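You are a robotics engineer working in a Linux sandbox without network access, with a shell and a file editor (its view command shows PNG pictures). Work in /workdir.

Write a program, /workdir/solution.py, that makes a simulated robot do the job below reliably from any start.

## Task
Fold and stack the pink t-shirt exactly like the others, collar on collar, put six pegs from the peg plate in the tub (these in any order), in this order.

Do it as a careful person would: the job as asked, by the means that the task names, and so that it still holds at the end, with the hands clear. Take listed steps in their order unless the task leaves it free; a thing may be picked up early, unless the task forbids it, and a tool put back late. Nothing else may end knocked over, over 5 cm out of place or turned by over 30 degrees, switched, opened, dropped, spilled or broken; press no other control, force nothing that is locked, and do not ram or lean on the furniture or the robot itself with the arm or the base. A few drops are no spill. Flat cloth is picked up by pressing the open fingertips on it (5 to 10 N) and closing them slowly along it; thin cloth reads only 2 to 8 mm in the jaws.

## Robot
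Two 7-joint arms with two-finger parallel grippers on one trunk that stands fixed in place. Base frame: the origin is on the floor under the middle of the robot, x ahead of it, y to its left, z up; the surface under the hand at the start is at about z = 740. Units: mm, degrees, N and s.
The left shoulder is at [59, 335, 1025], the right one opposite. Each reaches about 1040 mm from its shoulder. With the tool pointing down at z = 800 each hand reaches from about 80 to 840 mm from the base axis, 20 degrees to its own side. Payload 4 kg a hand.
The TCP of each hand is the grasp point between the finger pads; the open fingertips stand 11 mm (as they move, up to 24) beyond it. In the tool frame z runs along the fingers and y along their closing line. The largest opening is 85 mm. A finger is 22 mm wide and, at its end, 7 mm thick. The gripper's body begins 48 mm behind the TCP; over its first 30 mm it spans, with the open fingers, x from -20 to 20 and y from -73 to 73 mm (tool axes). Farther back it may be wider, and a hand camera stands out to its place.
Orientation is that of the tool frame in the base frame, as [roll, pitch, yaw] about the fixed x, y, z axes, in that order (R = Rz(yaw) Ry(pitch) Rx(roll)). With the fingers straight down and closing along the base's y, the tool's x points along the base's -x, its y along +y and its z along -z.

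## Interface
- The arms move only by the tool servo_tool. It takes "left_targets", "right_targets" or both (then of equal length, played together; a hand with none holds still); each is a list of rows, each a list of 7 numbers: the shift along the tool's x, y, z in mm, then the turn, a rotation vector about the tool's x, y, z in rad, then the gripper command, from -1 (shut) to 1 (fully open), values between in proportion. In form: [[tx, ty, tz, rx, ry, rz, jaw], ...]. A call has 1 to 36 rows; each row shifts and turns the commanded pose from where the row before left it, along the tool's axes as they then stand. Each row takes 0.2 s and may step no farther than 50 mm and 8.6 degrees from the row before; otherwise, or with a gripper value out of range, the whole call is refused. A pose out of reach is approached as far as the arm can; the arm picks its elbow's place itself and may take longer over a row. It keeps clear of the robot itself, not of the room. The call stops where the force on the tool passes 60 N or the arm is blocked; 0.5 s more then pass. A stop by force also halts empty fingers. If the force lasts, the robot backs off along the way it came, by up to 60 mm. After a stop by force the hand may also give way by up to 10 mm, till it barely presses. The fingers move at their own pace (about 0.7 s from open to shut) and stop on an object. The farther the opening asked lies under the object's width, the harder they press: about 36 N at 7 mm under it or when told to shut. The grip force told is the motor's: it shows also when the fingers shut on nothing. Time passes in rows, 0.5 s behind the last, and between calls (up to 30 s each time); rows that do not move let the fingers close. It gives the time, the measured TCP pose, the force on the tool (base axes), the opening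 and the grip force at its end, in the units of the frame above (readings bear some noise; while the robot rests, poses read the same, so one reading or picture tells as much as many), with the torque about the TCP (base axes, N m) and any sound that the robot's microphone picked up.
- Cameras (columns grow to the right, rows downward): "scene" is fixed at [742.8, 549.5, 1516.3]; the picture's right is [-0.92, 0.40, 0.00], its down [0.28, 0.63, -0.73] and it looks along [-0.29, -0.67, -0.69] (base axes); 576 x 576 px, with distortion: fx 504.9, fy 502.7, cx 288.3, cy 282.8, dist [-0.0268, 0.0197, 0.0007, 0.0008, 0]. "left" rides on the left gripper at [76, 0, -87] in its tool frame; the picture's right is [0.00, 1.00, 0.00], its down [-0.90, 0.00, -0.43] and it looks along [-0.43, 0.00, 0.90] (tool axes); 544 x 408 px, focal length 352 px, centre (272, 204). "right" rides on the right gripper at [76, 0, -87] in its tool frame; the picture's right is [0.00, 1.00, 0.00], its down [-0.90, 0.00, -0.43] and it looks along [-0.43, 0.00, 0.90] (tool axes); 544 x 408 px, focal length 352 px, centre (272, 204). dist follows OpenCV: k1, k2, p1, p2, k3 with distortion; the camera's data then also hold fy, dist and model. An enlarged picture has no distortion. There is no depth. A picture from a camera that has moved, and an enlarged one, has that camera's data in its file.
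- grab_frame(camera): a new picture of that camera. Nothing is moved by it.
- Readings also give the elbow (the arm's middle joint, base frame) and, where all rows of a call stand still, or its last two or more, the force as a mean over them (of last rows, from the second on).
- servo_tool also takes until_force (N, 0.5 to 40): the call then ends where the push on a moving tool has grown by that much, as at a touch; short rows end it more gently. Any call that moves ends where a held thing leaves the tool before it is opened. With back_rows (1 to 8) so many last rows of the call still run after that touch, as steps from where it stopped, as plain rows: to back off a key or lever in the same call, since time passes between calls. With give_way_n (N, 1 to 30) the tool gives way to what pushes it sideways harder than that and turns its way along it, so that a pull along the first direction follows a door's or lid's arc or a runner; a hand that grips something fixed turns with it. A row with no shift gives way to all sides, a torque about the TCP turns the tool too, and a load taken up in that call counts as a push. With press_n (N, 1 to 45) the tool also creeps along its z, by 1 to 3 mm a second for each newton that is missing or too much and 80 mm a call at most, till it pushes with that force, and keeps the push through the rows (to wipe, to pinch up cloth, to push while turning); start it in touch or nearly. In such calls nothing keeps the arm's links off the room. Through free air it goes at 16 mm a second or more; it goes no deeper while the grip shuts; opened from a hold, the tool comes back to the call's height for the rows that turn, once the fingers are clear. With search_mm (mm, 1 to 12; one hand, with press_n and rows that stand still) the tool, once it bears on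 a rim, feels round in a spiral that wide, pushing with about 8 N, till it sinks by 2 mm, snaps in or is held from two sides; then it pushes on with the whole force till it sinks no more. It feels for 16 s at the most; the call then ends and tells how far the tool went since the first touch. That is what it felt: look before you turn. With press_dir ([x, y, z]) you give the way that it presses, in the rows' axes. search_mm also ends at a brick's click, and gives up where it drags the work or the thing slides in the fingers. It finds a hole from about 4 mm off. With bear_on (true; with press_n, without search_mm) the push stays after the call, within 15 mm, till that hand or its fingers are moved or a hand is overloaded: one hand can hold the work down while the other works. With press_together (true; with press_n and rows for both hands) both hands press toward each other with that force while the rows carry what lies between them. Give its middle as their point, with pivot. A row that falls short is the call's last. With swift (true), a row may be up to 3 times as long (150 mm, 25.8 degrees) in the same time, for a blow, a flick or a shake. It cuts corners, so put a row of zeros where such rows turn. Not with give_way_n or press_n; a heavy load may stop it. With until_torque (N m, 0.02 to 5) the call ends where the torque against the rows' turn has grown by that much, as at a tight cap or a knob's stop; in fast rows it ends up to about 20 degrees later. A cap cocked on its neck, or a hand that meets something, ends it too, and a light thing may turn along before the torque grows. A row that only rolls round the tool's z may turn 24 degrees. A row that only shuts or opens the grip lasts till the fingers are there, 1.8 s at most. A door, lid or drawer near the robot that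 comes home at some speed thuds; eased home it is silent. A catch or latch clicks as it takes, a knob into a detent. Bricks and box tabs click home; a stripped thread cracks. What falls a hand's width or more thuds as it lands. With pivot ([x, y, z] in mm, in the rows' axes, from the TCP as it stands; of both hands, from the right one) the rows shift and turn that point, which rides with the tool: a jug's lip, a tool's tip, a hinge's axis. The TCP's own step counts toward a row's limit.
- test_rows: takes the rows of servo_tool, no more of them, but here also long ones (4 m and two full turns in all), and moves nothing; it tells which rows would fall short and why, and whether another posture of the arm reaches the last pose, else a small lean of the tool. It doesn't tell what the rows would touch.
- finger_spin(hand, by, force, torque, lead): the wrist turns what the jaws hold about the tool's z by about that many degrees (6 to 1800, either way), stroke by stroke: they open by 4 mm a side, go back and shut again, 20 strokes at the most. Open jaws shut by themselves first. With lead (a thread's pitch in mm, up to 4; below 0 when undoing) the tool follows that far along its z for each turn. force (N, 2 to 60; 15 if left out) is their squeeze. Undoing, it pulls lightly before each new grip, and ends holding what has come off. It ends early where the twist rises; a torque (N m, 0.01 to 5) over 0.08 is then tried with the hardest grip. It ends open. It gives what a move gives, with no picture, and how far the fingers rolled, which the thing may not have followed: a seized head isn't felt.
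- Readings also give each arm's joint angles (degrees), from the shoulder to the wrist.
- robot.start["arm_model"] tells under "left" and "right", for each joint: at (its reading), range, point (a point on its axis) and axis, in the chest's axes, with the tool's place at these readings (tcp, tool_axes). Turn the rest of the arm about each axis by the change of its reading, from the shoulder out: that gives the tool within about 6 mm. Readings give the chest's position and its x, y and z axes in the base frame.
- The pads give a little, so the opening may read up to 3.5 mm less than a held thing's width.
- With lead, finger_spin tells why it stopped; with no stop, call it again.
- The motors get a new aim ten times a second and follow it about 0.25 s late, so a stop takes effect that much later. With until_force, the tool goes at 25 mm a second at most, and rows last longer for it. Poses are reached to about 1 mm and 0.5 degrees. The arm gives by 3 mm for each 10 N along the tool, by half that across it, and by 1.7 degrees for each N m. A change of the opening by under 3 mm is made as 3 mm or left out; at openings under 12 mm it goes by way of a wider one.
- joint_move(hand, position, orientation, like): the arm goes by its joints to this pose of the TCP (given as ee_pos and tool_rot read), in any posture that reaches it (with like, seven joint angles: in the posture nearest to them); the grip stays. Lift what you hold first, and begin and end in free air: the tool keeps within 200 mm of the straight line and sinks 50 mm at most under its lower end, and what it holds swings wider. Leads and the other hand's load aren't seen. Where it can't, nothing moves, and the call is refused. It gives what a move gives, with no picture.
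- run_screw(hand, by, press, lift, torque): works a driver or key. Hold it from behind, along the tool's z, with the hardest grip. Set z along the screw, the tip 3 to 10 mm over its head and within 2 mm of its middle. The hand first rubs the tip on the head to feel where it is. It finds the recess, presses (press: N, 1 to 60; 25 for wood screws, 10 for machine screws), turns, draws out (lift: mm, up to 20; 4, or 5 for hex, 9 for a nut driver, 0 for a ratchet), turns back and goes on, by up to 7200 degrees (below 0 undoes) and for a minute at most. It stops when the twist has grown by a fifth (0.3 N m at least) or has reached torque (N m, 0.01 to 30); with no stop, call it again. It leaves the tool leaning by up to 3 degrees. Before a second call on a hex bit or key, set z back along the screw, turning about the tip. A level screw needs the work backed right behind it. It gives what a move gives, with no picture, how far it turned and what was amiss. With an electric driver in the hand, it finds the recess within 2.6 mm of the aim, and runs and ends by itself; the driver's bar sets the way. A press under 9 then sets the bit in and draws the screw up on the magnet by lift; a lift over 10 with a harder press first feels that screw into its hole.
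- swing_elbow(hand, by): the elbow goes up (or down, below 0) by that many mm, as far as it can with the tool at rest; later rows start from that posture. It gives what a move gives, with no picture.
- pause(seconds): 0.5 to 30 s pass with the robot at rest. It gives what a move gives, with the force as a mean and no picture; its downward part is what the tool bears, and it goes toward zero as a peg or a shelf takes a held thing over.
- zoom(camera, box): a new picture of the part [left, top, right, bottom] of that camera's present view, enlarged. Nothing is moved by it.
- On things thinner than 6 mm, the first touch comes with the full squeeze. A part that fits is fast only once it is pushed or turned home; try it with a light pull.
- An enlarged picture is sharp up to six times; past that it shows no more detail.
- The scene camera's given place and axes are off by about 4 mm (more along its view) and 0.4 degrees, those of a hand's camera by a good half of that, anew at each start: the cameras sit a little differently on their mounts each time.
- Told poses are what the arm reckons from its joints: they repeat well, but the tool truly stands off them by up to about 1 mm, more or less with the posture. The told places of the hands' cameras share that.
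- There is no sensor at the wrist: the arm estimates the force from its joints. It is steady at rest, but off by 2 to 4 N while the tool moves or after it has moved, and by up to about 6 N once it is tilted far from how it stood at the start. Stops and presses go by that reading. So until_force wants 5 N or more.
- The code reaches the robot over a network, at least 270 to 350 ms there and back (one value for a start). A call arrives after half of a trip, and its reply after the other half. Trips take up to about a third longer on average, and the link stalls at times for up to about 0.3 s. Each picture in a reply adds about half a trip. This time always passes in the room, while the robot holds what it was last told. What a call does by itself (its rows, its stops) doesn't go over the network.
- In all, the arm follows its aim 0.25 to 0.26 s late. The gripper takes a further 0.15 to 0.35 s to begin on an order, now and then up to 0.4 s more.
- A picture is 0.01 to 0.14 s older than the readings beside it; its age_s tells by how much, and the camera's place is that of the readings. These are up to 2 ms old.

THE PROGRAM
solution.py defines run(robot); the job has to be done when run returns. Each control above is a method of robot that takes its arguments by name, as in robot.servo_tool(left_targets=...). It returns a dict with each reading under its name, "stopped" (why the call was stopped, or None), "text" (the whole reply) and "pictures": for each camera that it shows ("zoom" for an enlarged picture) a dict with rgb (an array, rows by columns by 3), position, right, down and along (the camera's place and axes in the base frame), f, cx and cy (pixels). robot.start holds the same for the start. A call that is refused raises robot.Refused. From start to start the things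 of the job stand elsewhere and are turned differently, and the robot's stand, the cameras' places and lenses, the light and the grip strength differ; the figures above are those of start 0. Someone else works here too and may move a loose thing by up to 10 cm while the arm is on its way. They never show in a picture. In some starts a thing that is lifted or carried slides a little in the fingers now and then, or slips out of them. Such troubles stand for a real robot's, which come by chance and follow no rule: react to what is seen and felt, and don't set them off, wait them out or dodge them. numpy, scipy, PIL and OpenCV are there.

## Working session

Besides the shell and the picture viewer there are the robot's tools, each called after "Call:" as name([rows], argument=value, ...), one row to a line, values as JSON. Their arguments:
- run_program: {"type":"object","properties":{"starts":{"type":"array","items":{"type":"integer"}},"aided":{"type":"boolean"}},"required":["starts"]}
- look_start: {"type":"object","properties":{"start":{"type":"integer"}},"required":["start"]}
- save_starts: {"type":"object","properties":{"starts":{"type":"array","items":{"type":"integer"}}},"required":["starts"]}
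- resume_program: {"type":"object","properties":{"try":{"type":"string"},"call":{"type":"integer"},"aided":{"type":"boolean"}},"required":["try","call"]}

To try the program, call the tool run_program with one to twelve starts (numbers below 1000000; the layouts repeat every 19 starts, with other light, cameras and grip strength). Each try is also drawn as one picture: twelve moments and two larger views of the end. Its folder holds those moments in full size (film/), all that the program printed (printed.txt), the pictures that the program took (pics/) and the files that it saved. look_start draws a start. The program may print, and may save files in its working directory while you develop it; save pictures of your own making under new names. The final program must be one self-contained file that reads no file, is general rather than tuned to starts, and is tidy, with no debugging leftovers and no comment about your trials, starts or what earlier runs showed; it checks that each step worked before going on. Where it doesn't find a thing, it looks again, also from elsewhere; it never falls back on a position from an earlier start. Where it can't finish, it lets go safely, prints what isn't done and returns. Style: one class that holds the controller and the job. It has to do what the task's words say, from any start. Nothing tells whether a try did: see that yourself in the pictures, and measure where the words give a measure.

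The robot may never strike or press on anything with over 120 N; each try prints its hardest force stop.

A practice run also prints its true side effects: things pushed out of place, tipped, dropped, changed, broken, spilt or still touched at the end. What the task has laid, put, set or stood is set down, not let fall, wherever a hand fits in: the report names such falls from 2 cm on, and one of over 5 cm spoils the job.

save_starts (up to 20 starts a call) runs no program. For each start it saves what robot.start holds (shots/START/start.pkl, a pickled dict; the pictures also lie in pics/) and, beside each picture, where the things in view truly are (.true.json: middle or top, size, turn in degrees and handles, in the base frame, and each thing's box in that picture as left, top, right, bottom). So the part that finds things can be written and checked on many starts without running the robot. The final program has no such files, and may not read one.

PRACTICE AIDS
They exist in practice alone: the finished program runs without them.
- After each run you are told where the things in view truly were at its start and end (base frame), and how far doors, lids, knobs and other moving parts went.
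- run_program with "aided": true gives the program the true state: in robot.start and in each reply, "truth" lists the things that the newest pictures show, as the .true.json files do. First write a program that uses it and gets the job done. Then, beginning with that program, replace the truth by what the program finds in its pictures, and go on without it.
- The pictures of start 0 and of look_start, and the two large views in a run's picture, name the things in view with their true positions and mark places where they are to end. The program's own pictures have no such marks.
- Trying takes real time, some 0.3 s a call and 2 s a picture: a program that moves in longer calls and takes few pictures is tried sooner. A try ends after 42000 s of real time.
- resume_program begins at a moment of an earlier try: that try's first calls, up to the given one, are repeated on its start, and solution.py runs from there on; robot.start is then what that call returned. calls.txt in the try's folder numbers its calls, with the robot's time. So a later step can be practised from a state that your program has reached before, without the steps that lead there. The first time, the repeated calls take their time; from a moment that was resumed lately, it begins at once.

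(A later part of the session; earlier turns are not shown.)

```bash
cd /workdir && sed -n 330,623p src/d_job.py
```

```text
    def fold_sleeve(self, side, crease, reach):
        """`reach` tells how far out the sleeve's tip would lie if it were smoothed."""
        tip = local(self.frame, self.side_corner(side, 0, lambda v: v < 260)[0])
        self.pinch({self.folder: (place(self.frame, tip + (-13 * side, 4)), heading(self.frame, (-side, 0.1)), 0)}, slack=60)
        u, v = local(self.frame, self.tip(self.folder)[:2])
        self.log("sleeve tip", tip, "held", u, v, "line", crease)
        self.carry_over(side, (side * (2 * crease - reach) + tip[0] - u, v - SLEEVE_PULL), 18 if side > 0 else 26, 0, 45)
        if max(self.edge(side, v) for v in range(60, 260, 25)) > crease + 45:
            raise Miss("a sleeve did not stay folded")

    def fold_sides(self):
        """Folds each side in, the hem first. The second crease makes up half of what the first is off."""
        crease = CREASE
        for side, climb in ((1, 0), (-1, 8)):
            reach = 0.3 * SLEEVE_REACH + 0.7 * max(self.edge(side, v) for v in range(60, 200, 25)) + climb
            self.retry(lambda: self.fold_hem_corner(side, crease), self.see_shirt)
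            self.retry(lambda: self.fold_sleeve(side, crease, reach), self.see_shirt)
            if max(self.edge(side, v) for v in (370, 400, 420)) > crease + 25:
                self.retry(lambda: self.fold_hem_corner(side, crease), self.see_shirt)
            crease += np.clip(0.5 * (crease + 2 - np.mean([self.edge(side, v) for v in (80, 150, 220)])), -8, 8)

    def pinch_end(self, frame, turns, **options):
        """Takes the end of the shirt that a frame's v points to by its two corners. Gives the places held."""
        outline = local(frame, self.ring)
        end = outline[outline[:, 1] > outline[:, 1].max() - 45, 0]
        leftward, grips = np.sign(unit(frame[2] - 90)[1]), {}
        for hand in HANDS:
            u = (end.max() + end.min()) / 2 + leftward * SIDE[hand] * max(np.ptp(end) / 2 - 24, 57)
            v = outline[np.abs(outline[:, 0] - np.clip(u, end.min(), end.max())) < 12, 1].max()
            grips[hand] = (place(frame, (u, v - 16)), frame[2] + 180, turns[hand])
        self.pinch(grips, slack=10, **options)
        return np.array([local(frame, self.tip(hand)[:2]) for hand in HANDS])

    def fold_in_half(self):
        """Brings the hem up to the collar with both hands, or as near to it as each can reach."""
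        up = -unit(self.frame[2])
        held = self.pinch_end(self.frame, dict.fromkeys(HANDS, 0), bias=0.5)
        centre = np.mean([self.edge(1, v) - self.edge(-1, v) for v in (70, 100, 130)]) / 2 + HEM_DRIFT
        routes = {}
        for hand, (u, v) in zip(HANDS, held - (held[:, 0].mean() - centre, 0)):
            stop, lean = HEM_STOP + np.clip(SHIRT_LENGTH - 28 - v, -10, 30), self.aim[hand][4:6] + 25 * up
            for short in range(0, 50, 7):
                end = np.r_[place(self.frame, (u, stop + short)), TABLE + 24]
                if norm(self.pose(hand, end, lean=lean)[4:6]) < 72:
                    break
            self.log("half", hand, u, v, stop, short)
            routes[hand] = self.arc(hand, end, 0, lean, 0.36, 8)
        self.move(routes, 35)
        self.let_go(dict.fromkeys(HANDS, up), 34, (13, 2))

    def see_packet(self):
        """The frame of the folded shirt (its middle, with v toward the fold) and its width and length."""
        self.see_shirt()
        centre, _, _, along = box(self.ring)
        packet = np.r_[centre, self.frame[2] + wrap(along - self.frame[2], 90)]
        size = np.ptp(local(packet, self.ring), axis=0)
        self.log("packet", packet, size, "in frame", local(self.frame, self.ring).min(0), local(self.frame, self.ring).max(0))
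        if not (np.abs(size - (PILE_WIDTH + 8, PILE_LENGTH + 4)) < 38).all():
            raise Undone("the folded shirt has not the size of the others")
        return packet, size

    def fold(self):
        try:
            self.fold_sides()
            self.retry(self.fold_in_half, self.see_shirt)
        except Mishap as mishap:
            self.release()
            raise Undone(mishap) from mishap

    # ------------------------------------------------------------ stacking

    def plan_tray(self, packet, size):
        """The tray's way to where both hands can lay the shirt on it: it slides, turns on the spot and slides on."""
        home = self.tray
        overhang = (self.cells[..., 0] > max(self.front - 110, 150)) & (self.cells[..., 0] < self.front + 20)
        free = self.table | overhang | (np.abs(local(home, self.cells)) < TRAY_HALF + 22).all(-1)
        room = clearance(ndimage.binary_closing(free, iterations=4) & (np.abs(local(packet, self.cells)) > size / 2).any(-1))
        spots = self.cells[::3, ::3][room[::3, ::3] > 90]
        spots = spots[local(packet, spots)[:, 0] < 120]
        parts = np.linspace(0, 1, 11)[1:, None, None]

        def crowding(frames):
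            rims = place(frames[..., None, :], TRAY[::5])
            gap, jut = self.lookup(room, rims).min(-1), self.front - rims[..., 0].min(-1)
            return 4 * np.maximum(20 - gap, 0) + 0.7 * np.maximum(jut - 25, 0)

        def stretch(frames, hand, u):
            wrists = place(frames, (u, TRAY_HALF[1] + 60))
            reach, to_wall = norm(wrists - SHOULDER[hand][:2]), wrists[..., 1] - self.wall
            return np.maximum(285 - reach, 0) + 0.4 * np.maximum(reach - 700, 0) + 3 * np.maximum(90 - to_wall, 0)

        options = []
        for yaw in (-190, -180, -170, -160):
            ends = np.c_[spots, np.full(len(spots), yaw)]
            cost = crowding(ends) + 0.02 * norm(spots - home[:2]) + 0.4 * abs(yaw + 175)
            for hand, (v, most) in product(HANDS, ((148, 970), (-92, 920))):
                tips = place(ends, (SIDE[hand] * 66, v))
                reach = norm(tips - SHOULDER[hand][:2])
                cost += sum(weight * np.maximum(reach - most - over, 0) for over, weight in ((-120, 0.15), (0, 1), (25, 10)))
                cost += 0.5 * np.maximum(240 - tips[:, 0], 0)
            for hand, u in product(HANDS, (-78, 78)):
                whole = [0, 0, 360 * (hand == "left")]
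                total = cost + stretch(ends, hand, u)
                way = [home, np.c_[spots, np.full(len(spots), home[2])], ends + whole, ends[np.argmin(total)] + whole]
                legs = [(a + parts * (b - a), norm((b - a)[:, :2])) for a, b in zip(way, way[1:])]
                detour = sum((crowding(frames) + stretch(frames, hand, u)).max(0) + 0.02 * length for frames, length in legs)
                best = np.argmin(detour)
                options.append((total.min() + detour[best], [way[1][best], way[2][best], way[3]]))
        self.log("tray plans", sorted(option[0] for option in options)[:3])
        return min(options, key=lambda option: option[0])[1]

    @staticmethod
    def rim_poses(trays, grip, gap, inside):
        """Poses astride the rim at the tray's collar end, the inner finger so far inside it."""
        u, twist, *lean = grip
        height = max(0.5 - (gap + 7) * np.sin(np.radians(lean[1])), 3) + max(11 * np.sin(np.radians(abs(lean[0]))), 1.5)
        points = np.c_[place(trays, (u, TRAY_HALF[1] - inside)), np.full(len(trays), TABLE + height)]
        inner = (0, -np.sin(np.radians(twist)) * gap / 2, finger_length(gap))
        return poses_at(points, trays[:, 2] + twist, place(trays * [0, 0, 1], lean), gap, [inner])

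    def tray_grip(self, way):
        """The tray's frames along a way, and the hand and the grip that take it along with the least effort."""
        trays = [self.tray]
        for goal in way:
            change = goal - trays[-1]
            trays.extend(np.linspace(trays[-1], goal, 2 + int(max(norm(change[:2]) / 40, abs(change[2]) / 7)))[1:])
        trays = np.array(trays)

        def effort(hand, *grip):
            poses = self.rim_poses(trays, grip, 4, 4)
            twist = np.abs(poses[:, 3] - [outward(hand, pose) for pose in poses]).max()
            wall = np.maximum(self.wall + 75 - (poses[:, 1] - WRIST_TO_TCP * tool_axes(poses)[:, 1, 2]), 0)
            u, _, sideways, inward = grip
            over_pile = max(inward - 4 + np.sign(u) * sideways / 3, 0) if inward > 4 else 0
            return (3 * (strain(hand, poses) + wall).max() + 0.5 * abs(sideways) + 2 * (inward + 12) + 20 * over_pile
                    + 0.1 * twist + 5 * max(twist - 135, 0))

        grips = product(HANDS, (-78, 78), (-270, -90, 90, 270), range(-48, 49, 12), (-12, -4, 4, 8, 12))
        cost, hand, *grip = min((effort(*grip), *grip) for grip in grips)
        return cost, trays, hand, grip

    def move_tray(self, way, look):
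        """Takes the tray through the frames of `way`: in one grip if a hand can, else in a new one for each leg."""
        for leg in [way] if self.tray_grip(way)[0] < 70 else [[goal] for goal in way]:
            for near in (8, 22, 26, 30, 40):
                misses = [norm((goal - self.tray) * (1, 1, 2)) for goal in leg]
                if misses[-1] < near:
                    break
                try:
                    self.slide_tray(leg[np.argmin(misses):])
                except Mishap:
                    self.release()
                look()
            else:
                raise Mishap("the tray would not move")

    def slide_tray(self, way):
        """Takes the tray by its rim and slides it through the frames of `way`."""
        _, trays, hand, grip = self.tray_grip(way)
        self.log("tray", trays[0], *way, "grip", hand, grip)
        astride, held = self.rim_poses(trays[:1], grip, 26, 12)[0], self.rim_poses(trays, grip, 4, 4)
        held[:, 6] = 0
        self.alone(hand, self.raised(hand, astride, 160), astride)
        self.move({hand: [self.raised(hand, astride, 75), shifted(astride, (0, 0, 20))]})
        if not self.move({hand: astride}, 8, until_force=10) and self.aim[hand][2] > astride[2] + 3:
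            self.move({hand: self.raised(hand, astride, 120)})
            raise Miss("the fingers did not get round the tray's rim")
        self.move({hand: [(astride + held[0]) / 2, held[0], held[0], held[0]]})
        self.confirm_grip([hand])
        try:
            self.move({hand: list(held[1:])}, 25, resumes=0)
        finally:  # if the rim slips out on the way, the tray stays about where the hand stopped
            self.follow_tray(trays[np.argmin(norm(held[:, :4] - self.aim[hand][:4]))])
        astride = self.rim_poses(trays[-1:], grip, 20, 8)[0]
        self.move({hand: [astride, astride, (shifted(astride, (0, 0, 25)), 15), self.raised(hand, astride, 110)]})

    def follow_tray(self, tray):
        self.pile = np.r_[place(tray, local(self.tray, self.pile[:2])), self.pile[2] + tray[2] - self.tray[2]]
        self.tray = tray

    def transfer(self, packet, size):
        """Lifts the folded shirt by its fold and draws it over the collar end of the pile, which turns it face up."""
        turn = wrap(self.pile[2] - packet[2])
        twists = {hand: turn - outward(hand, self.pile) + outward(hand, packet) for hand in HANDS}
        self.tip_room = np.minimum(self.tip_room, (np.abs(local(self.tray, self.cells)) - TRAY_HALF).max(-1) + 6)
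        held = self.pinch_end(packet, twists, opening=46, bias=0, centred=True)
        outline, line = local(packet, self.ring), held[:, 1].mean()
        shoulders = outline[outline[:, 1] < 0, 0]
        offsets = dict(zip(HANDS, held - ((shoulders.min() + shoulders.max()) / 4, line)))
        pinched = dict(self.aim)
        start = np.r_[place(packet, (0, line)), packet[2]]
        end = np.r_[place(self.pile, (0, FOLD_GAIN + size[1] / 2 - line - (PILE_LENGTH + size[1]) / 4)), packet[2] + turn]
        self.log("transfer", held, "turn", turn)

        def holding(hand, frame, z, trail):
            """The pose at a station: the frame between the hands, its height, and how far the fingers trail.

            The hand that grips nearer to the fold stands higher while the shirt hangs, and farther on once it lies."""
            u, nearer = offsets[hand]
            ahead, above = nearer * unit(90 - 90 * trail / STACK_LAY[-1][2])
            lean = place(frame * [0, 0, 1], local(start * [0, 0, 1], pinched[hand][4:6]) + (0, trail))
            az = pinched[hand][3] + frame[2] - start[2]
            pose = self.pose(hand, np.r_[place(frame, (u, -ahead)), z + above], az, 0, lean, shun=[90 * SIDE[hand]])
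            return shifted(pose, (0, 0, 11 * abs(tool_axes(pose)[2, 0])))

        def carry(stations):
            return {hand: [holding(hand, *station) for station in stations] for hand in HANDS}

        def along(frame, v):
            return np.r_[place(frame, (0, v)), frame[2]]

        lift = [(along(start, -25), TABLE + 80, 0), (along(start, -90), TABLE + 230, 0)]
        across = np.linspace(along(start, -60), along(end, STACK_LAY[0][0]), 7)
        self.move(carry(lift), 40)
        if len(self.holders()) < 2:
            raise Undone("the folded shirt slipped out of a hand")
        self.move(carry([(frame, PILE_TOP + 245, 0) for frame in across]), 40)
        self.move(carry([(along(end, v), PILE_TOP + height, trail) for v, height, trail in STACK_LAY]), 30)
        self.log("laid", {hand: self.aim[hand][3:6] for hand in HANDS})
        self.leave_stack()

    def leave_stack(self):
        self.let_go({hand: unit(heading(self.pile, (0.3 * SIDE[hand], -1))) for hand in HANDS}, 24, (8, 22))

    def draw_onto_pile(self):
        """If the shirt came to lie short of the pile's far edge, draws it there by its fold."""
        far = self.pile + (0, 0, 180)
        if self.ring is None or not 20 < PILE_LENGTH / 2 - local(far, self.ring)[:, 1].max() < 120:
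            return
        held = self.pinch_end(far, dict.fromkeys(HANDS, 0), opening=46, bias=0, level=PILE_TOP)
        self.log("draw", held)
        routes = {}
        for hand, u in zip(HANDS, held[:, 0] - held[:, 0].mean()):
            end = np.r_[place(far, (u, PILE_LENGTH / 2 - 16 - FOLD_GAIN)), PILE_TOP + 20]
            routes[hand] = self.arc(hand, end, 0, self.aim[hand][4:6] + 25 * unit(self.pile[2]), 0.4, 4)
        self.move(routes, 20)
        self.leave_stack()
        self.see_stack()

    def see_stack(self):
        """Looks at the tray once the pink shirt should be on it."""
        for distance in (440, 620):
            point = np.r_[self.pile[:2], PILE_TOP]
            picture = self.view(self.best_hand(point), point, distance)
            self.ring = find_pink(picture, PILE_TOP + 18)
            for centre in [self.tray[:2]] + ([] if self.ring is None else [middle(self.ring)]):
                tray = find_tray(picture, np.r_[centre, self.tray[2]])
                if tray is not None:
                    self.log("tray moved", tray - self.tray)
                    return self.follow_tray(tray)

    def check_stack(self):
        if self.ring is None:
            raise Mishap("the shirt is not on the pile")
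        outline = local(self.pile, self.ring)
        beyond = np.array([-outline.min(0), outline.max(0)]) - (PILE_WIDTH / 2, PILE_LENGTH / 2)
        self.log("stacked", self.pile, beyond, "fill", area(self.ring) / np.prod(box(self.ring)[1:3]))
        if np.abs(beyond).max() > 25:
            print(f"Not done: squaring the pink shirt on the pile (an edge is {np.abs(beyond).max():.0f} mm off)")

    def stack(self):
        """The pile stands out of one hand's reach and faces away, so its tray is fetched and put back afterwards."""
        self.see_pile()
        home, tip_room, way = self.tray, self.tip_room, self.plan_tray(*self.see_packet())
        try:
            self.move_tray(way, self.see_pile)
            self.retry(lambda: self.transfer(*self.see_packet()), self.see_pile)
            self.see_stack()
            self.retry(self.draw_onto_pile, self.see_stack)
        except Mishap:
            self.release()
            self.see_stack()
            raise
        finally:
            self.tip_room = tip_room
            self.move_tray([way[1], way[0], home] if abs(self.tray[2] - home[2]) > 30 else [home], self.see_stack)
        self.check_stack()

    def do_shirt(self):
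        self.survey()
        self.retry(self.draw_out_heap, self.views.clear)
        self.see_shirt()
        self.lay_anew(self.spread, NEAR_CORNERS)
        for rounds_left in (2, 1, 0):
            try:
                self.flatten()
                self.fold()
                return self.stack()
            except Undone:
                if not rounds_left:
                    raise
                self.see_shirt()
```

```bash
cd /workdir && cat src/e_pegs.py; cat tmp/ed.py build.sh strip.py mk.py
```

```text
    # ------------------------------------------------------------ pegs

    def see_tub(self):
        for _ in range(3):
            point = np.r_[self.search(find_tub, "the tub"), TUB_RIM]
            guess = find_tub(self.view(self.best_hand(point), point, 520))
            if guess is not None:
                return guess
            self.views.clear()
        raise Mishap("the tub was not found")

    def loose_pegs(self, picture, tub):
        return [peg for peg in find_pegs(picture) if TUB_RADIUS + 8 < norm(peg[:2] - tub) < 520]

    def peg_pose(self, hand, peg, height, opening):
        out = outward(hand, peg)
        az = out + wrap(peg[2] - out, 180)
        return self.pose(hand, np.r_[peg[:2], PEG_FOOT + height], az, opening, shun=(az - 90, az + 90))

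    def check_peg(self, hand):
        if self.now[hand + "_opening"] < PEG_HELD:
            raise Miss("the peg is not in the fingers")

    def take_peg(self, hand, peg, tub):
        """Hovers over the peg till it lies still under the fingers, then grips it across its middle."""
        for _ in range(4):
            hover = self.peg_pose(hand, peg, 125, 31)
            self.move({hand: [shifted(self.aim[hand], (0, 0, max(0, hover[2] - self.aim[hand][2]))), hover]})
            seen = self.loose_pegs(self.picture(hand), tub)
            if not seen:
                raise Miss("a peg is not where it was")
            nearest = min(seen, key=lambda other: norm(other[:2] - peg[:2]))
            peg, off = nearest, norm(nearest[:2] - peg[:2])
            if off < 14:
                break
        grip = self.peg_pose(hand, peg, 4, 31)
        self.log("peg", peg, off)
        self.move({hand: shifted(grip, (0, 0, 26))})
        if not self.move({hand: grip}, 12, until_force=10) and self.tip(hand)[2] > PEG_FOOT + 10:
            self.move({hand: shifted(grip, (0, 0, 120))})
            raise Miss("the fingers landed on something beside a peg")
        self.move({hand: shifted(self.aim[hand], opening=PEG_GRIP)})
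        self.move({hand: shifted(self.aim[hand], (0, 0, 125))}, 35)
        self.check_peg(hand)
        return peg

    def put_peg(self, hand, peg, tub, count):
        """Lowers the held peg into the tub, where pegs lie in crossed layers of two. Gives the tub's place."""
        layer, side = divmod(min(count, PEGS - 1), 2)
        width, tilt = self.now[hand + "_opening"], self.aim[hand][4:6] @ unit(self.aim[hand][3])
        az = outward(hand, tub) + (35 if layer % 2 else -35)
        height = 80
        for _ in range(6):
            self.move({hand: self.pose(hand, np.r_[tub, TUB_RIM + height], az, lean=tilt * unit(az))})
            self.check_peg(hand)
            seen = find_tub(self.picture(hand))
            if seen is not None and height == 80 and norm(seen - tub) < 20:
                break
            tub, height = (tub, min(height + 150, 380)) if seen is None else (seen, 80)
        else:
            self.move({hand: self.peg_pose(hand, peg, 125, PEG_GRIP)})
            raise Mishap("the tub was not found")
        tub = seen
        spot = tub + (20 * side - 10) * unit(az + 90)
        height = max(TUB_FLOOR + layer * PEG_HEIGHT + 5, TUB_RIM - 58)
        down = self.pose(hand, np.r_[spot, height], az, lean=tilt * unit(az))
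        self.log("tub", tub, "layer", layer)
        self.move({hand: [shifted(down, (0, 0, TUB_RIM + 20 - height)), shifted(down, (0, 0, 28))]}, 35)
        self.move({hand: down}, 10, until_force=6)
        opened = shifted(self.aim[hand], opening=width + 7)
        self.move({hand: [opened, opened, (shifted(opened, (0, 0, 25)), 12), shifted(opened, (0, 0, 130))]})
        return tub

    def see_pegs(self, row, tub):
        """The hand for the pegs at a place, and the pegs that it sees there, in the order of their row."""
        hand = self.best_hand(np.r_[row, PEG_FOOT], np.r_[tub, TUB_FLOOR])
        pegs = self.loose_pegs(self.view(hand, np.r_[row, PEG_FOOT], 520), tub)
        self.log("pegs", len(pegs), hand)
        return hand, sorted(pegs, key=lambda peg: peg[:2] @ unit(pegs[0][2] + 90))

    def do_pegs(self):
        """Goes on till six pegs are put in and none is seen lying outside the tub."""
        tub, row, count = self.see_tub(), None, 0
        for _ in range(PEGS + 4):
            if row is None:
                row = self.search(lambda picture: self.loose_pegs(picture, tub) or None, f"peg number {count + 1}")[0][:2]
            hand, pegs = self.see_pegs(row, tub)
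            pegs = [peg for peg in pegs if count < PEGS or norm(peg[:2] - row) < 200]
            if not pegs and count >= PEGS:
                return
            row = np.mean(pegs, 0)[:2] if pegs else None
            self.views.clear()
            with suppress(Miss):
                for peg in pegs:
                    tub = self.put_peg(hand, self.take_peg(hand, peg, tub), tub, count)
                    count += 1
        raise Mishap("some still lie outside the tub")

    # ------------------------------------------------------------ the job

    def run(self):
        """Takes the steps in their order, and stops at one that cannot be finished."""
        steps = {"folding and stacking the pink shirt": self.do_shirt, "putting the pegs in the tub": self.do_pegs}
        for name in list(steps):
            try:
                steps[name]()
            except Exception as mishap:
                self.release()
                print(f"Not done: {', '.join(steps)} ({mishap})")
                return
            del steps[name]


def run(robot):
    Job(robot).run()
def sub(f,a,b,n=1):
    s=open(f).read(); assert s.count(a)>=1,(f,a)
    if n==1: assert s.count(a)==1,(f,a,s.count(a))
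    open(f,'w').write(s.replace(a,b))
def between(f,a,b,new):
    s=open(f).read(); i=s.index(a); j=s.index(b,i) if b else len(s); open(f,'w').write(s[:i]+new+s[j:])
A,B,C,D,E=[f'/workdir/src/{x}.py' for x in ('a_head','b_see','c_arm','d_job','e_pegs')]
cat src/a_head.py src/b_see.py src/c_arm.py src/d_job.py src/e_pegs.py > job.py
"""job.py without its log lines -> final.py"""
import re,os
os.system('sh build.sh')
s='\n'.join(l for l in open('job.py').read().split('\n') if not re.match(r'\s*self\.log\(',l))
open('final.py','w').write(s)
compile(s,'final.py','exec')
"""mk.py 'lambda start: {...}' : job.py + inlined logger -> self-contained solution.py"""
import sys,os
os.system('sh build.sh')
s=open('job.py').read(); s=s[:s.index('def run(robot):')]
s+='''
import os,time,pickle,traceback,sys
class Spy:
    def __init__(s,robot,d): s.r=robot; s.d=d; s.Refused=robot.Refused; s.start=robot.start
    def __getattr__(s,n):
        def call(**k):
            try: r=getattr(s.r,n)(**k)
            except s.Refused as e: s.d.log('REFUSED',n,str(e)[:200]); raise
            s.d.after(n,k,r); return r
        return call
def stage():
    f=sys._getframe(); names=[]
    while f:
        if f.f_code.co_qualname.startswith('Job.'): names.append(f.f_code.co_name)
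        f=f.f_back
    return [n for n in names[::-1] if n not in('run','do_shirt','move','picture','view_patch','view','retry','<lambda>','flatten','fold_sides','<listcomp>','<dictcomp>')]
'''
d=open('devjob.py').read(); d=d[d.index('class Dev(Job):'):d.index('    def peek(s')]
d=d.replace("s.start=int(re.search(r'start(\\d+)',os.getcwd()).group(1))","s.start=int((re.search(r'start(\\d+)',os.getcwd()) or [0,0])[1])")
s+=d+'''    def peek(s,X,half=170):
        p=s.raw.start['pictures']['scene']; e=np.array(X,float)-p['position']; c=np.array([e@p['right'],e@p['down']])/(e@p['along'])*p['f']+[p['cx'],p['cy']]; r=half*p['f']/norm(e)
        c=np.clip(c,r,575-r); s.robot.zoom(camera='scene',box=[int(v) for v in (c[0]-r,c[1]-r,c[0]+r,c[1]+r)])
def run(robot):
    d=Dev(robot); K=(%s)(d.start); globals().update(K); print(K,file=d.f)
    try:
        d.run()
        if d.pile is not None: d.peek(np.r_[d.pile[:2],PILE_TOP],200)
    except Exception: print(traceback.format_exc(),file=d.f,flush=True); print('EXC')
'''%(sys.argv[1] if sys.argv[1:] else 'lambda s:{}')
open('solution.py','w').write(s); compile(s,'s','exec')
```

```bash
cd /workdir && ls runs | tail -30; ls runs/047_start1018 | head; sed -n 175,215p runs/047_start1018/calls.txt | cut -c1-330
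```

```text
039_start410
039_start415
039_start424
039_start429
039_start893006
040_start893006
041_start401
041_start402
041_start406
041_start407
041_start408
041_start409
041_start411
041_start412
041_start413
041_start414
041_start429
041_start448
047_start1000
047_start1009
047_start1015
047_start1018
047_start1026
047_start1041
047_start1051
047_start1054
047_start1071
047_start401
047_start406
047_start429
calls.txt
film
film.png
pics
printed.txt
solution.py
175 489.1 s servo_tool
176 490.9 s servo_tool
177 492.6 s servo_tool
178 494.3 s servo_tool
179 498.0 s servo_tool
180 500.1 s servo_tool
181 501.1 s servo_tool
182 504.2 s servo_tool
183 504.6 s grab_frame
184 506.0 s servo_tool
185 508.9 s servo_tool
186 509.3 s grab_frame
187 515.3 s servo_tool
188 519.5 s servo_tool
189 528.7 s servo_tool
190 531.4 s servo_tool
191 535.0 s servo_tool
192 536.9 s servo_tool
193 538.1 s servo_tool
194 540.8 s servo_tool
195 545.4 s servo_tool
196 547.7 s servo_tool
197 549.0 s servo_tool
198 553.3 s servo_tool
199 558.7 s joint_move
200 559.1 s grab_frame
201 560.8 s servo_tool
202 562.5 s servo_tool
203 562.8 s grab_frame
204 564.6 s servo_tool
205 567.8 s servo_tool
206 569.5 s servo_tool
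207 571.2 s servo_tool
208 572.9 s servo_tool
209 576.6 s servo_tool
210 578.6 s servo_tool
211 579.9 s servo_tool
212 583.1 s servo_tool
213 583.5 s grab_frame
214 585.1 s servo_tool
215 586.8 s servo_tool
```

```bash
cd /workdir && cat tmp/regress.py tmp/regress2.py tmp/regress3.py tmp/regress4.py tmp/fin2.py tmp/hybrid.py tmp/seq.py tmp/collar.py
```

```text
import sys; sys.path.insert(0,'/workdir'); sys.path.insert(0,'/workdir/tmp')
from collar import *
Pp=lambda d:{k:(np.array(v) if isinstance(v,list) else v) for k,v in d['pic'].items()}
def cases(names):
  for run in names:
    for st,r in runs(run):
        if os.path.exists(r+'/log.txt'):
            D=[pickle.load(open(f,'rb')) for f in sorted(glob.glob(r+'/p*stack.pkl'))]
            pk=[d for d in D if 'see_packet' in d['stage']]; ss=[d for d in D if 'see_stack' in d['stage']]
            L=[l for l in open(r+'/log.txt') if l.startswith('> stacked')]
            if not(pk and ss and L): continue
            pile=np.array(re.findall(r'-?[\d.]+',L[0])[:3],float)
            yield dict(name=run+'_'+st,pk=Pp(pk[-1]),frame=pk[-1]['frame'],fin=Pp(ss[-1]),pile=pile,at=pk[-1]['pile'])
        else:
            class K(G):
                def see_packet(s):
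                    x=G.see_packet(s); s.pkpic=s.lastpic; s.at=s.pile.copy(); return x
            j=K(r); j.old=run<'040'
            try: j.do_shirt()
            except Stop:
                if hasattr(j,'pk'): yield dict(name=run+'_'+st,pk=j.pkpic,frame=j.frame,fin=j.lastpic,pile=j.pile,at=j.at)
            except Mishap: pass
if __name__=='__main__': pickle.dump(list(cases(sys.argv[1:])),open('tmp/cases.pkl','wb'))
import sys; sys.path.insert(0,'/workdir'); sys.path.insert(0,'/workdir/tmp')
from collar import *
C=pickle.load(open('tmp/cases.pkl','rb')); T=[]; n=200
for c in C:
    if c['name']<'028': continue
    ring=find_pink(c['pk'],TABLE+6); ce,_,_,al=box(ring); fr=c['frame']; pk=np.r_[ce,fr[2]+wrap(al-fr[2],90)]
    a=ortho(c['pk'],pk,n=n,half=150,cv=0); nk=neck(c['fin'],c['pile'])[0]
    g=place(c['pile']+(0,0,180),np.stack(np.meshgrid(np.linspace(-150,150,n),np.linspace(-150,150,n)),-1))
    b=np.dstack([sample(c['fin'],c['fin']['rgb'][...,k],g,800) for k in (2,1,0)]).astype(np.uint8).copy()
    for im in(a,b): cv2.line(im,(n//2,0),(n//2,n),(0,160,0),1)
    cv2.putText(a,c['name'],(2,12),0,.45,(0,255,255),1); cv2.putText(b,'%d'%nk,(2,12),0,.45,(0,255,255),1); T.append((nk,np.vstack([a,b])))
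T=[t for _,t in sorted(T,key=lambda x:x[0])]; T=T[:10]+T[14:20]+T[-14:]
cv2.imwrite('tmp/v.png',np.vstack([np.hstack(T[i:i+10]) for i in range(0,30,10)]))
import sys; sys.path.insert(0,'/workdir'); sys.path.insert(0,'/workdir/tmp')
from collar import *
C=pickle.load(open('tmp/cases.pkl','rb')); R=[]
for c in C:
    ring=find_pink(c['pk'],TABLE+6); ce,_,_,al=box(ring); fr=c['frame']; pk=np.r_[ce,fr[2]+wrap(al-fr[2],90)]
    o=local(pk,ring); end=o[o[:,1]>o[:,1].max()-45,0]; fm=(end.max()+end.min())/2; h=max(np.ptp(end)/2-24,57)
    vl,vr=[o[np.abs(o[:,0]-fm-s*h)<12,1].max() for s in(1,-1)]
    sh=o[o[:,1]<0,0]; shm=(sh.min()+sh.max())/2
    top=o[o[:,1]<o[:,1].min()+60,0]; tm=(top.min()+top.max())/2
    # collar from the model's collar part registered on the outline
    m=SHIRT[(np.abs(SHIRT[:,0])<72)&(SHIRT[:,1]<40)]; f2,mis=register(m,ring,fr.copy()); cu=local(pk,place(f2,(0,10)))[0]; tu=local(pk,place(fr,(0,10)))[0]
    nk=neck(c['fin'],c['pile'])[0]; fo=local(c['pile'],find_pink(c['fin'],PILE_TOP+18)); s2=fo[fo[:,1]>fo[:,1].max()-75,0]; f3=fo[fo[:,1]<fo[:,1].min()+60,0]
    R.append(dict(name=c['name'],nk=nk,fsh=(s2.max()+s2.min())/2,ffo=(f3.max()+f3.min())/2,skew=np.degrees((vl-vr)/(2*h)),fm=fm,shm=shm,tm=tm,cu=cu,tu=tu,ang=wrap(pk[2]-fr[2]),ca=wrap(f2[2]-pk[2]),turn=wrap(c['at'][2]-pk[2]),y=c['at'][1]))
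pickle.dump(R,open('tmp/reg.pkl','wb'))
import pickle,numpy as np
R=pickle.load(open('tmp/reg.pkl','rb'))
def fit(S,y,ks):
    X=np.array([[r[k] for k in ks]+[1] for r in S]); Y=np.array([y(r) for r in S]); b=np.linalg.lstsq(X,Y,rcond=None)[0]; e=Y-X@b; s=e.std()*np.sqrt(len(Y)/(len(Y)-len(b)))
    se=s*np.sqrt(np.diag(np.linalg.inv(X.T@X))); print('  n',len(S),'sd %.1f -> %.1f'%(Y.std(),s),' '.join('%s %.2f±%.2f'%x for x in zip(ks+['1'],b,se))); return e
for nm,S in (('020',[r for r in R if r['name']<'025']),('025',[r for r in R if '025'<r['name']<'028']),('028+',[r for r in R if r['name']>'028'])):
    print(nm)
    for ks in (['skew','cu'],['skew','tu'],['skew','cu','shm','fm'],['skew','cu','tm','ang'],['skew','cu','turn','y']): e=fit(S,lambda r:r['nk'],ks)
    print(' shoulders'); fit(S,lambda r:r['fsh'],['skew','tm','shm']); print(' fold'); fit(S,lambda r:r['ffo'],['skew','fm','shm']); print(' neck-shoulders'); fit(S,lambda r:r['nk']-r['fsh'],['skew','cu','tm'])
e=fit(S,lambda r:r['nk'],['skew','cu'])
for r,x in zip(S,e): print(r['name'].ljust(11),' '.join('%s %5.1f'%(k,v) for k,v in r.items() if k!='name'),'res %.0f'%x)
# fin2.py RUN [starts]: judge runs of the final file from pics/
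import sys,glob,os; sys.path.insert(0,'/workdir')
from mm import *
from vis import loadpic
import job as J
run=sys.argv[1]; cols=[]; N=int(os.environ.get('N',300))
for r in sorted(glob.glob(f'runs/{run}_start*'),key=lambda r:int(r.split('start')[1])):
    s=r.split('start')[1]
    if sys.argv[2:] and s not in sys.argv[2:]: continue
    piles=[]; stacks=[]; flat=[]
    for f in sorted(glob.glob(r+'/pics/*.json')):
        if 'scene' in f or '/000_' in f or 'true' in f: continue
        p=loadpic(f[:-5]); p={k:(np.array(v) if isinstance(v,list) else v) for k,v in p.items()}
        fr,whole=J.find_pile(p)
        if fr is not None and whole:
            t=J.find_tray(p,fr)
            if t is not None and p['position'][2]<1330: piles.append((fr,t,f)); stacks=[]
            continue
        ring=J.find_pink(p,J.PILE_TOP+18)
        if ring is not None and piles:
            c,w,l,a=J.box(ring)
            for turn in (piles[0][1][2],):
                t=J.find_tray(p,np.r_[c,turn])
                if t is not None and J.norm(t[:2]-c)<60 and abs(J.wrap(t[2]-turn))<40 and p['position'][2]<1400: stacks.append((p,t,ring,f)); break
    if not stacks: print(s,'no stack'); continue
    fr,t0,_=piles[-1]; p,t,ring,f=stacks[-1]
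    pile=np.r_[J.place(t,J.local(t0,fr[:2])),fr[2]+t[2]-t0[2]]
    o=J.local(pile,ring); b=np.array([-o.min(0),o.max(0)])-(J.PILE_WIDTH/2,J.PILE_LENGTH/2)
    home=piles[0][1]
    print(s,f[-14:-5],'beyond sides',b[:,0].round(),'fold/collar',b[:,1].round(),'size',np.ptp(o,axis=0).round(),'turn',round(J.wrap(J.box(ring)[3]-pile[2],90)),'tray off',np.r_[t[:2]-home[:2],J.wrap(t[2]-home[2])].round(),'pile in tray',J.local(piles[0][1],piles[0][0][:2]).round(),J.local(t0,fr[:2]).round())
    im=fortho(p,pile+[0,0,180],-160,160,-160,160,.5,804); cv2.rectangle(im,(131,91),(509,549),(0,255,0),1); im=cv2.resize(im,(N,N),interpolation=cv2.INTER_AREA)
    cv2.putText(im,s,(2,14),0,.5,(0,255,255),1); cols.append(im)
P=int(os.environ.get('PER',4))
while len(cols)%P and len(cols)>P: cols.append(cols[0]*0)
cv2.imwrite('tmp/v.png',np.vstack([np.hstack(cols[i:i+P]) for i in range(0,len(cols),P)]))
import sys; sys.path.insert(0,'/workdir')
from devjob import *
import glob
from vis import loadpic
class Hybrid(Dev):
    """replays the recorded pictures up to LAST, then goes on live"""
    live=False
    def __init__(s,robot):
        Dev.__init__(s,robot); s.real=s.now
        s.now=dict(pickle.load(open('/workdir/shots/0/start.pkl','rb')))
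        for h in HANDS: s.now[h+'_opening']=4.; s.now[h+'_contact_force']=[0,0,0]
        s.fs=[f for f in sorted(glob.glob(f'/workdir/runs/{TRY}/pics/*.json')) if 'scene' not in f and '/000_' not in f and 'true' not in f and int(os.path.basename(f)[:3])<=LAST]
    def picture(s,hand):
        if s.live: return Dev.picture(s,hand)
        p=loadpic(s.fs.pop(0)[:-5])
        if not s.fs:
            s.live=True; s.now=s.real; s.log('LIVE',{h:s.aim[h]-s.measured(h,s.aim[h][3]) for h in HANDS})
        return {k:(np.array(v) if isinstance(v,list) else v) for k,v in p.items()}
    def move(s,routes,step=48.,resumes=8,**o):
        if s.live: return Dev.move(s,routes,step,resumes,**o)
        for h,r in routes.items():
            g=r[-1] if isinstance(r,list) else r; s.aim[h]=np.array(g[0] if isinstance(g,tuple) else g)
        return True
    def swing(s,h,p):
        if s.live: return Dev.swing(s,h,p)
        s.aim[h][:6]=p[:6]
    def straighten(s,h):
        if s.live: Dev.straighten(s,h)
run=guard(lambda d:d.do_shirt(),cls=Hybrid)
# ortho views of the folding steps of final runs
import sys; sys.path.insert(0,'/workdir'); sys.path.insert(0,'/workdir/tmp')
from collar import *
class H(G):
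    def __init__(s,r): G.__init__(s,r); s.seq=[]; s.on=False
    def fold(s): s.on=True; s.seq=[[s.lastpic,s.frame.copy(),[]]]; G.fold(s)
    def track(s,still): G.track(s,still); s.seq.append([s.lastpic,s.frame.copy(),[]])
    def see_packet(s):
        r=G.see_packet(s)
        if s.on: s.seq.append([s.lastpic,s.frame.copy(),[]]); s.on=False
        return r
    def pinch(s,grips,**k):
        G.pinch(s,grips,**k)
        if s.on: s.seq[-1][2]+=[(g[0],s.tip(h),s.aim[h].copy()) for h,g in grips.items()]
    def check_stack(s): s.seq.append([s.lastpic,np.r_[place(s.pile,(0,PILE_LENGTH/2)),s.pile[2]+180],[]]); raise Stop
if __name__=='__main__':
  rows=[]; n=int(os.environ.get('N',250))
  for st,r in runs(sys.argv[1],sys.argv[2:]):
    j=H(r); j.old=sys.argv[1]<'040'
    try: j.do_shirt()
    except (Stop,Mishap): pass
    T=[]
    for k,(p,fr,pin) in enumerate(j.seq):
        im=ortho(p,fr,n=n,half=270,cv=200)
        for u in (-88,0,88): cv2.line(im,px(fr,place(fr,(u,-20)),n,270),px(fr,place(fr,(u,440)),n,270),(0,160,0),1)
        for a,b,pose in pin:
            cv2.circle(im,px(fr,a,n,270),3,(0,255,0),1); cv2.circle(im,px(fr,b,n,270),2,(0,0,0),-1); cv2.putText(im,'%d %d %d'%tuple(pose[3:6]),(2,n-6),0,.45,(0,255,255),1)
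        cv2.putText(im,f'{st} L{int(st)%19}',(2,14),0,.5,(0,255,255),1); T.append(im)
    rows.append(T)
  w=max(map(len,rows)); cv2.imwrite('tmp/v.png',np.vstack([np.hstack(T+[T[0]*0]*(w-len(T))) for T in rows]))
import sys; sys.path.insert(0,'/workdir'); sys.path.insert(0,'/workdir/tmp')
from flat import *
import re
def neck(p,pile,z=804):
    """u of the neckline arc's middle in the pile frame, and v of its bottom"""
    fr=np.r_[place(pile,(0,PILE_LENGTH/2)),pile[2]+180]
    u,v=np.meshgrid(np.arange(-44,45,2.0),np.arange(20,110.)); shade=np.log(p['rgb'][...,1]+4.)
    sh=np.arange(-50,51,1.); arcs=np.array([sample(p,shade,place(fr,np.dstack([u+s,v-.0125*u**2])),z) for s in sh])
    val=np.minimum(ndimage.gaussian_filter(arcs,(0,2.5,2),order=(0,2,0),mode='nearest'),.008).mean(2)
    i,k=np.unravel_index(np.argmax(val[:,15:75]),val[:,15:75].shape); return -sh[i],35+k
class G(Rep):
    def picture(s,hand):
        if sys._getframe(1).f_code.co_name=='flatten' and s.old: return s.lastpic
        s.lastpic=Rep.picture(s,hand); return s.lastpic
    def see_packet(s):
        s.pk=Rep.see_packet(s); s.pring=s.ring; return s.pk
    def check_stack(s): raise Stop
def report(st,frame,packet,ring,p,pile):
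    o=local(frame,ring); sh=o[o[:,1]<110,0]; fo=o[o[:,1]>o[:,1].max()-60,0]
    fl=[o[np.abs(o[:,0]-(fo.max()+fo.min())/2-u)<8,1].max() for u in(-55,55)]
    print(st,'packet-frame %.1f'%wrap(packet[2]-frame[2]),'shoulder mid %.0f fold mid %.0f'%((sh.max()+sh.min())/2,(fo.max()+fo.min())/2),'fold skew %.1f'%np.degrees((fl[0]-fl[1])/110),'neck in packet %.0f'%local(packet,frame[:2])[0],'neck on pile',neck(p,pile))
if __name__=='__main__':
  for run in sys.argv[1:]:
    for st,r in runs(run):
        if os.path.exists(r+'/log.txt'):
            fs=sorted(glob.glob(r+'/p*stack.pkl'))
            if not fs: continue
            D=[pickle.load(open(f,'rb')) for f in fs]
            pk=[d for d in D if 'see_packet' in d['stage']]; ss=[d for d in D if 'see_stack' in d['stage']]
            L=[l for l in open(r+'/log.txt') if l.startswith('> stacked')]
            if not(pk and ss and L): continue
            P=lambda d:{k:(np.array(v) if isinstance(v,list) else v) for k,v in d['pic'].items()}
            ring=find_pink(P(pk[-1]),TABLE+6); fr=pk[-1]['frame']; c,_,_,al=box(ring)
            pile=np.array(re.findall(r'-?[\d.]+',L[0])[:3],float)
            report(run+'_'+st,fr,np.r_[c,fr[2]+wrap(al-fr[2],90)],ring,P(ss[-1]),pile); continue
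        j=G(r); j.old=run<'040'
        try: j.do_shirt()
        except Stop: 
            if hasattr(j,'pk'): report(run+'_'+st,j.frame,j.pk[0],j.pring,j.lastpic,j.pile)
        except Mishap as e: print(st,e)
```

```bash
cd /workdir && N=320 python3 tmp/fin2.py 047; cat devjob.py
```

```text
401 165_right beyond sides [12. -6.] fold/collar [21.  2.] size [195. 251.] turn 1 tray off [ 5.  1. -1.] pile in tray [ 5. -7.] [ 5. -7.]
406 166_right beyond sides [-1. -8.] fold/collar [16. -6.] size [181. 239.] turn -7 tray off [ 6.  1. -0.] pile in tray [ 5. -8.] [ 4. -6.]
429 216_right beyond sides [12. 16.] fold/collar [ 6. 14.] size [216. 250.] turn 3 tray off [ 2. -0.  0.] pile in tray [ 6. -7.] [ 3. -7.]
1000 168_right beyond sides [2. 0.] fold/collar [ 1. 14.] size [191. 244.] turn -1 tray off [-1. -3. -0.] pile in tray [ 5. -6.] [ 3. -5.]
1009 166_right beyond sides [-12.   0.] fold/collar [ 4. 15.] size [177. 248.] turn -3 tray off [-0.  1. -1.] pile in tray [ 5. -6.] [ 4. -6.]
1015 166_right beyond sides [ 6. -9.] fold/collar [11.  6.] size [186. 246.] turn 7 tray off [ 2. -6. -0.] pile in tray [ 6. -2.] [ 5. -3.]
1018 339_right beyond sides [-12.  38.] fold/collar [56. -4.] size [216. 281.] turn 29 tray off [-23.  78.  33.] pile in tray [ 5. -5.] [  7. -10.]
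1026 208_right beyond sides [ 9. -8.] fold/collar [ 3. 17.] size [191. 248.] turn -2 tray off [ 0.  6. -0.] pile in tray [ 5. -6.] [  8. -13.]
1041 164_right beyond sides [ 8. -2.] fold/collar [9. 5.] size [195. 243.] turn -1 tray off [ 3. -3. -0.] pile in tray [ 4. -7.] [ 4. -6.]
1051 243_right beyond sides [16. -4.] fold/collar [ 0. 10.] size [201. 239.] turn -2 tray off [-2.  9. -3.] pile in tray [ 4. -6.] [ 3. -4.]
1054 173_right beyond sides [  9. -10.] fold/collar [ 5. 16.] size [189. 250.] turn 3 tray off [-0.  8. -1.] pile in tray [ 5. -5.] [ 4. -6.]
1071 168_right beyond sides [ 7. -5.] fold/collar [-1.  8.] size [191. 236.] turn 2 tray off [-1. -3.  0.] pile in tray [ 4. -7.] [ 7. -5.]
import os,re,time,pickle,traceback,sys,numpy as np,cv2
from job import *
import job
class Spy:
    def __init__(s,robot,d): s.r=robot; s.d=d; s.Refused=robot.Refused; s.start=robot.start
    def __getattr__(s,n):
        def call(**k):
            try: r=getattr(s.r,n)(**k)
            except s.Refused as e: s.d.log('REFUSED',n,str(e)[:200]); raise
            s.d.after(n,k,r); return r
        return call
def stage():
    f=sys._getframe(); names=[]
    while f:
        if f.f_code.co_filename.endswith('job.py') and 'devjob' not in f.f_code.co_filename: names.append(f.f_code.co_name)
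        f=f.f_back
    return [n for n in names[::-1] if n not in('run','do_shirt','move','picture','view_patch','view','retry','<lambda>','flatten','fold_sides','<listcomp>','<dictcomp>')]
class Dev(Job):
    def __init__(s,robot,K=None):
        s.t0=time.time(); s.f=open('log.txt','a'); s.start=int(re.search(r'start(\d+)',os.getcwd()).group(1)); s.np=0; s.nc=0; s.truth={}; s.raw=robot
        Job.__init__(s,Spy(robot,s))
    def log(s,*a):
        def fm(x):
            if isinstance(x,dict): return '{'+' '.join(k[0]+fm(v) for k,v in x.items())+'}'
            if isinstance(x,(list,tuple,np.ndarray)): return '['+' '.join(map(fm,x))+']'
            if isinstance(x,(float,np.floating)): return f'{x:.2f}' if abs(x)<1.5 else f'{x:.0f}'
            return str(x)
        print('>',*map(fm,a),file=s.f,flush=True)
    def after(s,n,k,l):
        s.nc+=1; st=stage(); i=lambda v:' '.join(str(int(round(x))) for x in v)
        for t in l.get('truth') or []: s.truth[t['name']]=t
        if n in('grab_frame','zoom'):
            p=next(iter(l['pictures'].values())); name=f'p{s.np:02d}_{st[0] if st else "dev"}'; s.np+=1
            pickle.dump({'pic':p,'truth':l.get('truth'),'plan':s.plan,'pile':s.pile,'frame':s.frame,'stage':st},open(name+'.pkl','wb'))
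            t=s.truth.get('pink t-shirt'); print(f'{s.nc:3d} PIC',name,('C '+', '.join(i(c) for c in t['own_corners']+[t['neck'],t['centre']])+f" top{t['top_z']:.0f} open{t['lies_open']}") if t and 'peg' not in name else '',file=s.f,flush=True); return
        msg=[(l['stopped'] or '')[:100]]+[k[:12]+':'+str(v)[:140] for k,v in l.items() if 'out of reach' in k or 'sound' in k]
        hs=[h for h in HANDS if h+'_targets' in k or k.get('hand')==h] or HANDS
        print(f"{s.nc:3d} {time.time()-s.t0:4.0f} t{l['time_s']:5.1f} {n[:2]} {'.'.join(x[:9] for x in st):20}",*(f"|{h[0]} {i(l[h+'_ee_pos'])} F {i(l[h+'_contact_force'])} o{l[h+'_opening']:.1f} J {i(l[h+'_joint angles'][::2])}" for h in hs),*msg,file=s.f,flush=True)
    def release(s):
        print('RELEASE',traceback.format_exc()[-700:],file=s.f,flush=True); Job.release(s)
    def peek(s,X,half=170):
        from vis import project
        p=s.raw.start['pictures'].get('scene') or s.raw.grab_frame(camera='scene')['pictures']['scene']; c=project(p,np.array(X,float)); r=half*p['f']/norm(np.array(X)-p['position'])
        if np.isfinite(c).all():
            c=np.clip(c,r,575-r); s.robot.zoom(camera='scene',box=[int(v) for v in (c[0]-r,c[1]-r,c[0]+r,c[1]+r)])
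    def peek_hang(s):
        t=(s.tip('left')+s.tip('right'))/2; s.peek(t-(0,0,100),220)
def guard(fn,K=lambda start:{},cls=Dev):
    def run(robot):
        d=cls(robot); job.__dict__.update(K(d.start)); d.log('K',{})
        print(K(d.start),file=d.f)
        try: fn(d)
        except Exception: print(traceback.format_exc(),file=d.f,flush=True); print('EXC')
    return run
def restore(d,folder):
    """dev only: rebuild what the survey of an earlier try found"""
    import glob
    D=[pickle.load(open(f,'rb')) for f in sorted(glob.glob(f'/workdir/runs/{folder}/p*survey.pkl'))]
    for x in D: d.chart(x['pic'])
    L=pickle.load(open(sorted(glob.glob(f'/workdir/runs/{folder}/p*see_shirt.pkl'))[0],'rb'))
    d.plan,d.pile=L['plan'],L['pile']; d.folder=d.best_hand(*(d.spot(u,v) for u in(-150,150) for v in(100,400)))
def restore_at(d,folder,name):
    restore(d,folder); L=pickle.load(open(f'/workdir/runs/{folder}/{name}.pkl','rb')); d.pile,d.frame=L['pile'],L['frame']; return L
def restore_pics(d,folder,survey,flat,pile):
    """dev only: rebuild the state of a run of the final file from its pics (numbers)"""
    import glob
    from vis import loadpic
    def L(n):
        p=loadpic(glob.glob(f'/workdir/runs/{folder}/pics/{n:03d}_*.json')[0][:-5]); return {k:(np.array(v) if isinstance(v,list) else v) for k,v in p.items()}
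    for n in survey: d.chart(L(n))
    d.plan_spread(); d.frame=fit_shirt(find_pink(L(flat),TABLE+6))[0]
    d.pile=find_pile(L(pile))[0]; d.tray=find_tray(L(pile),d.pile); return L
```

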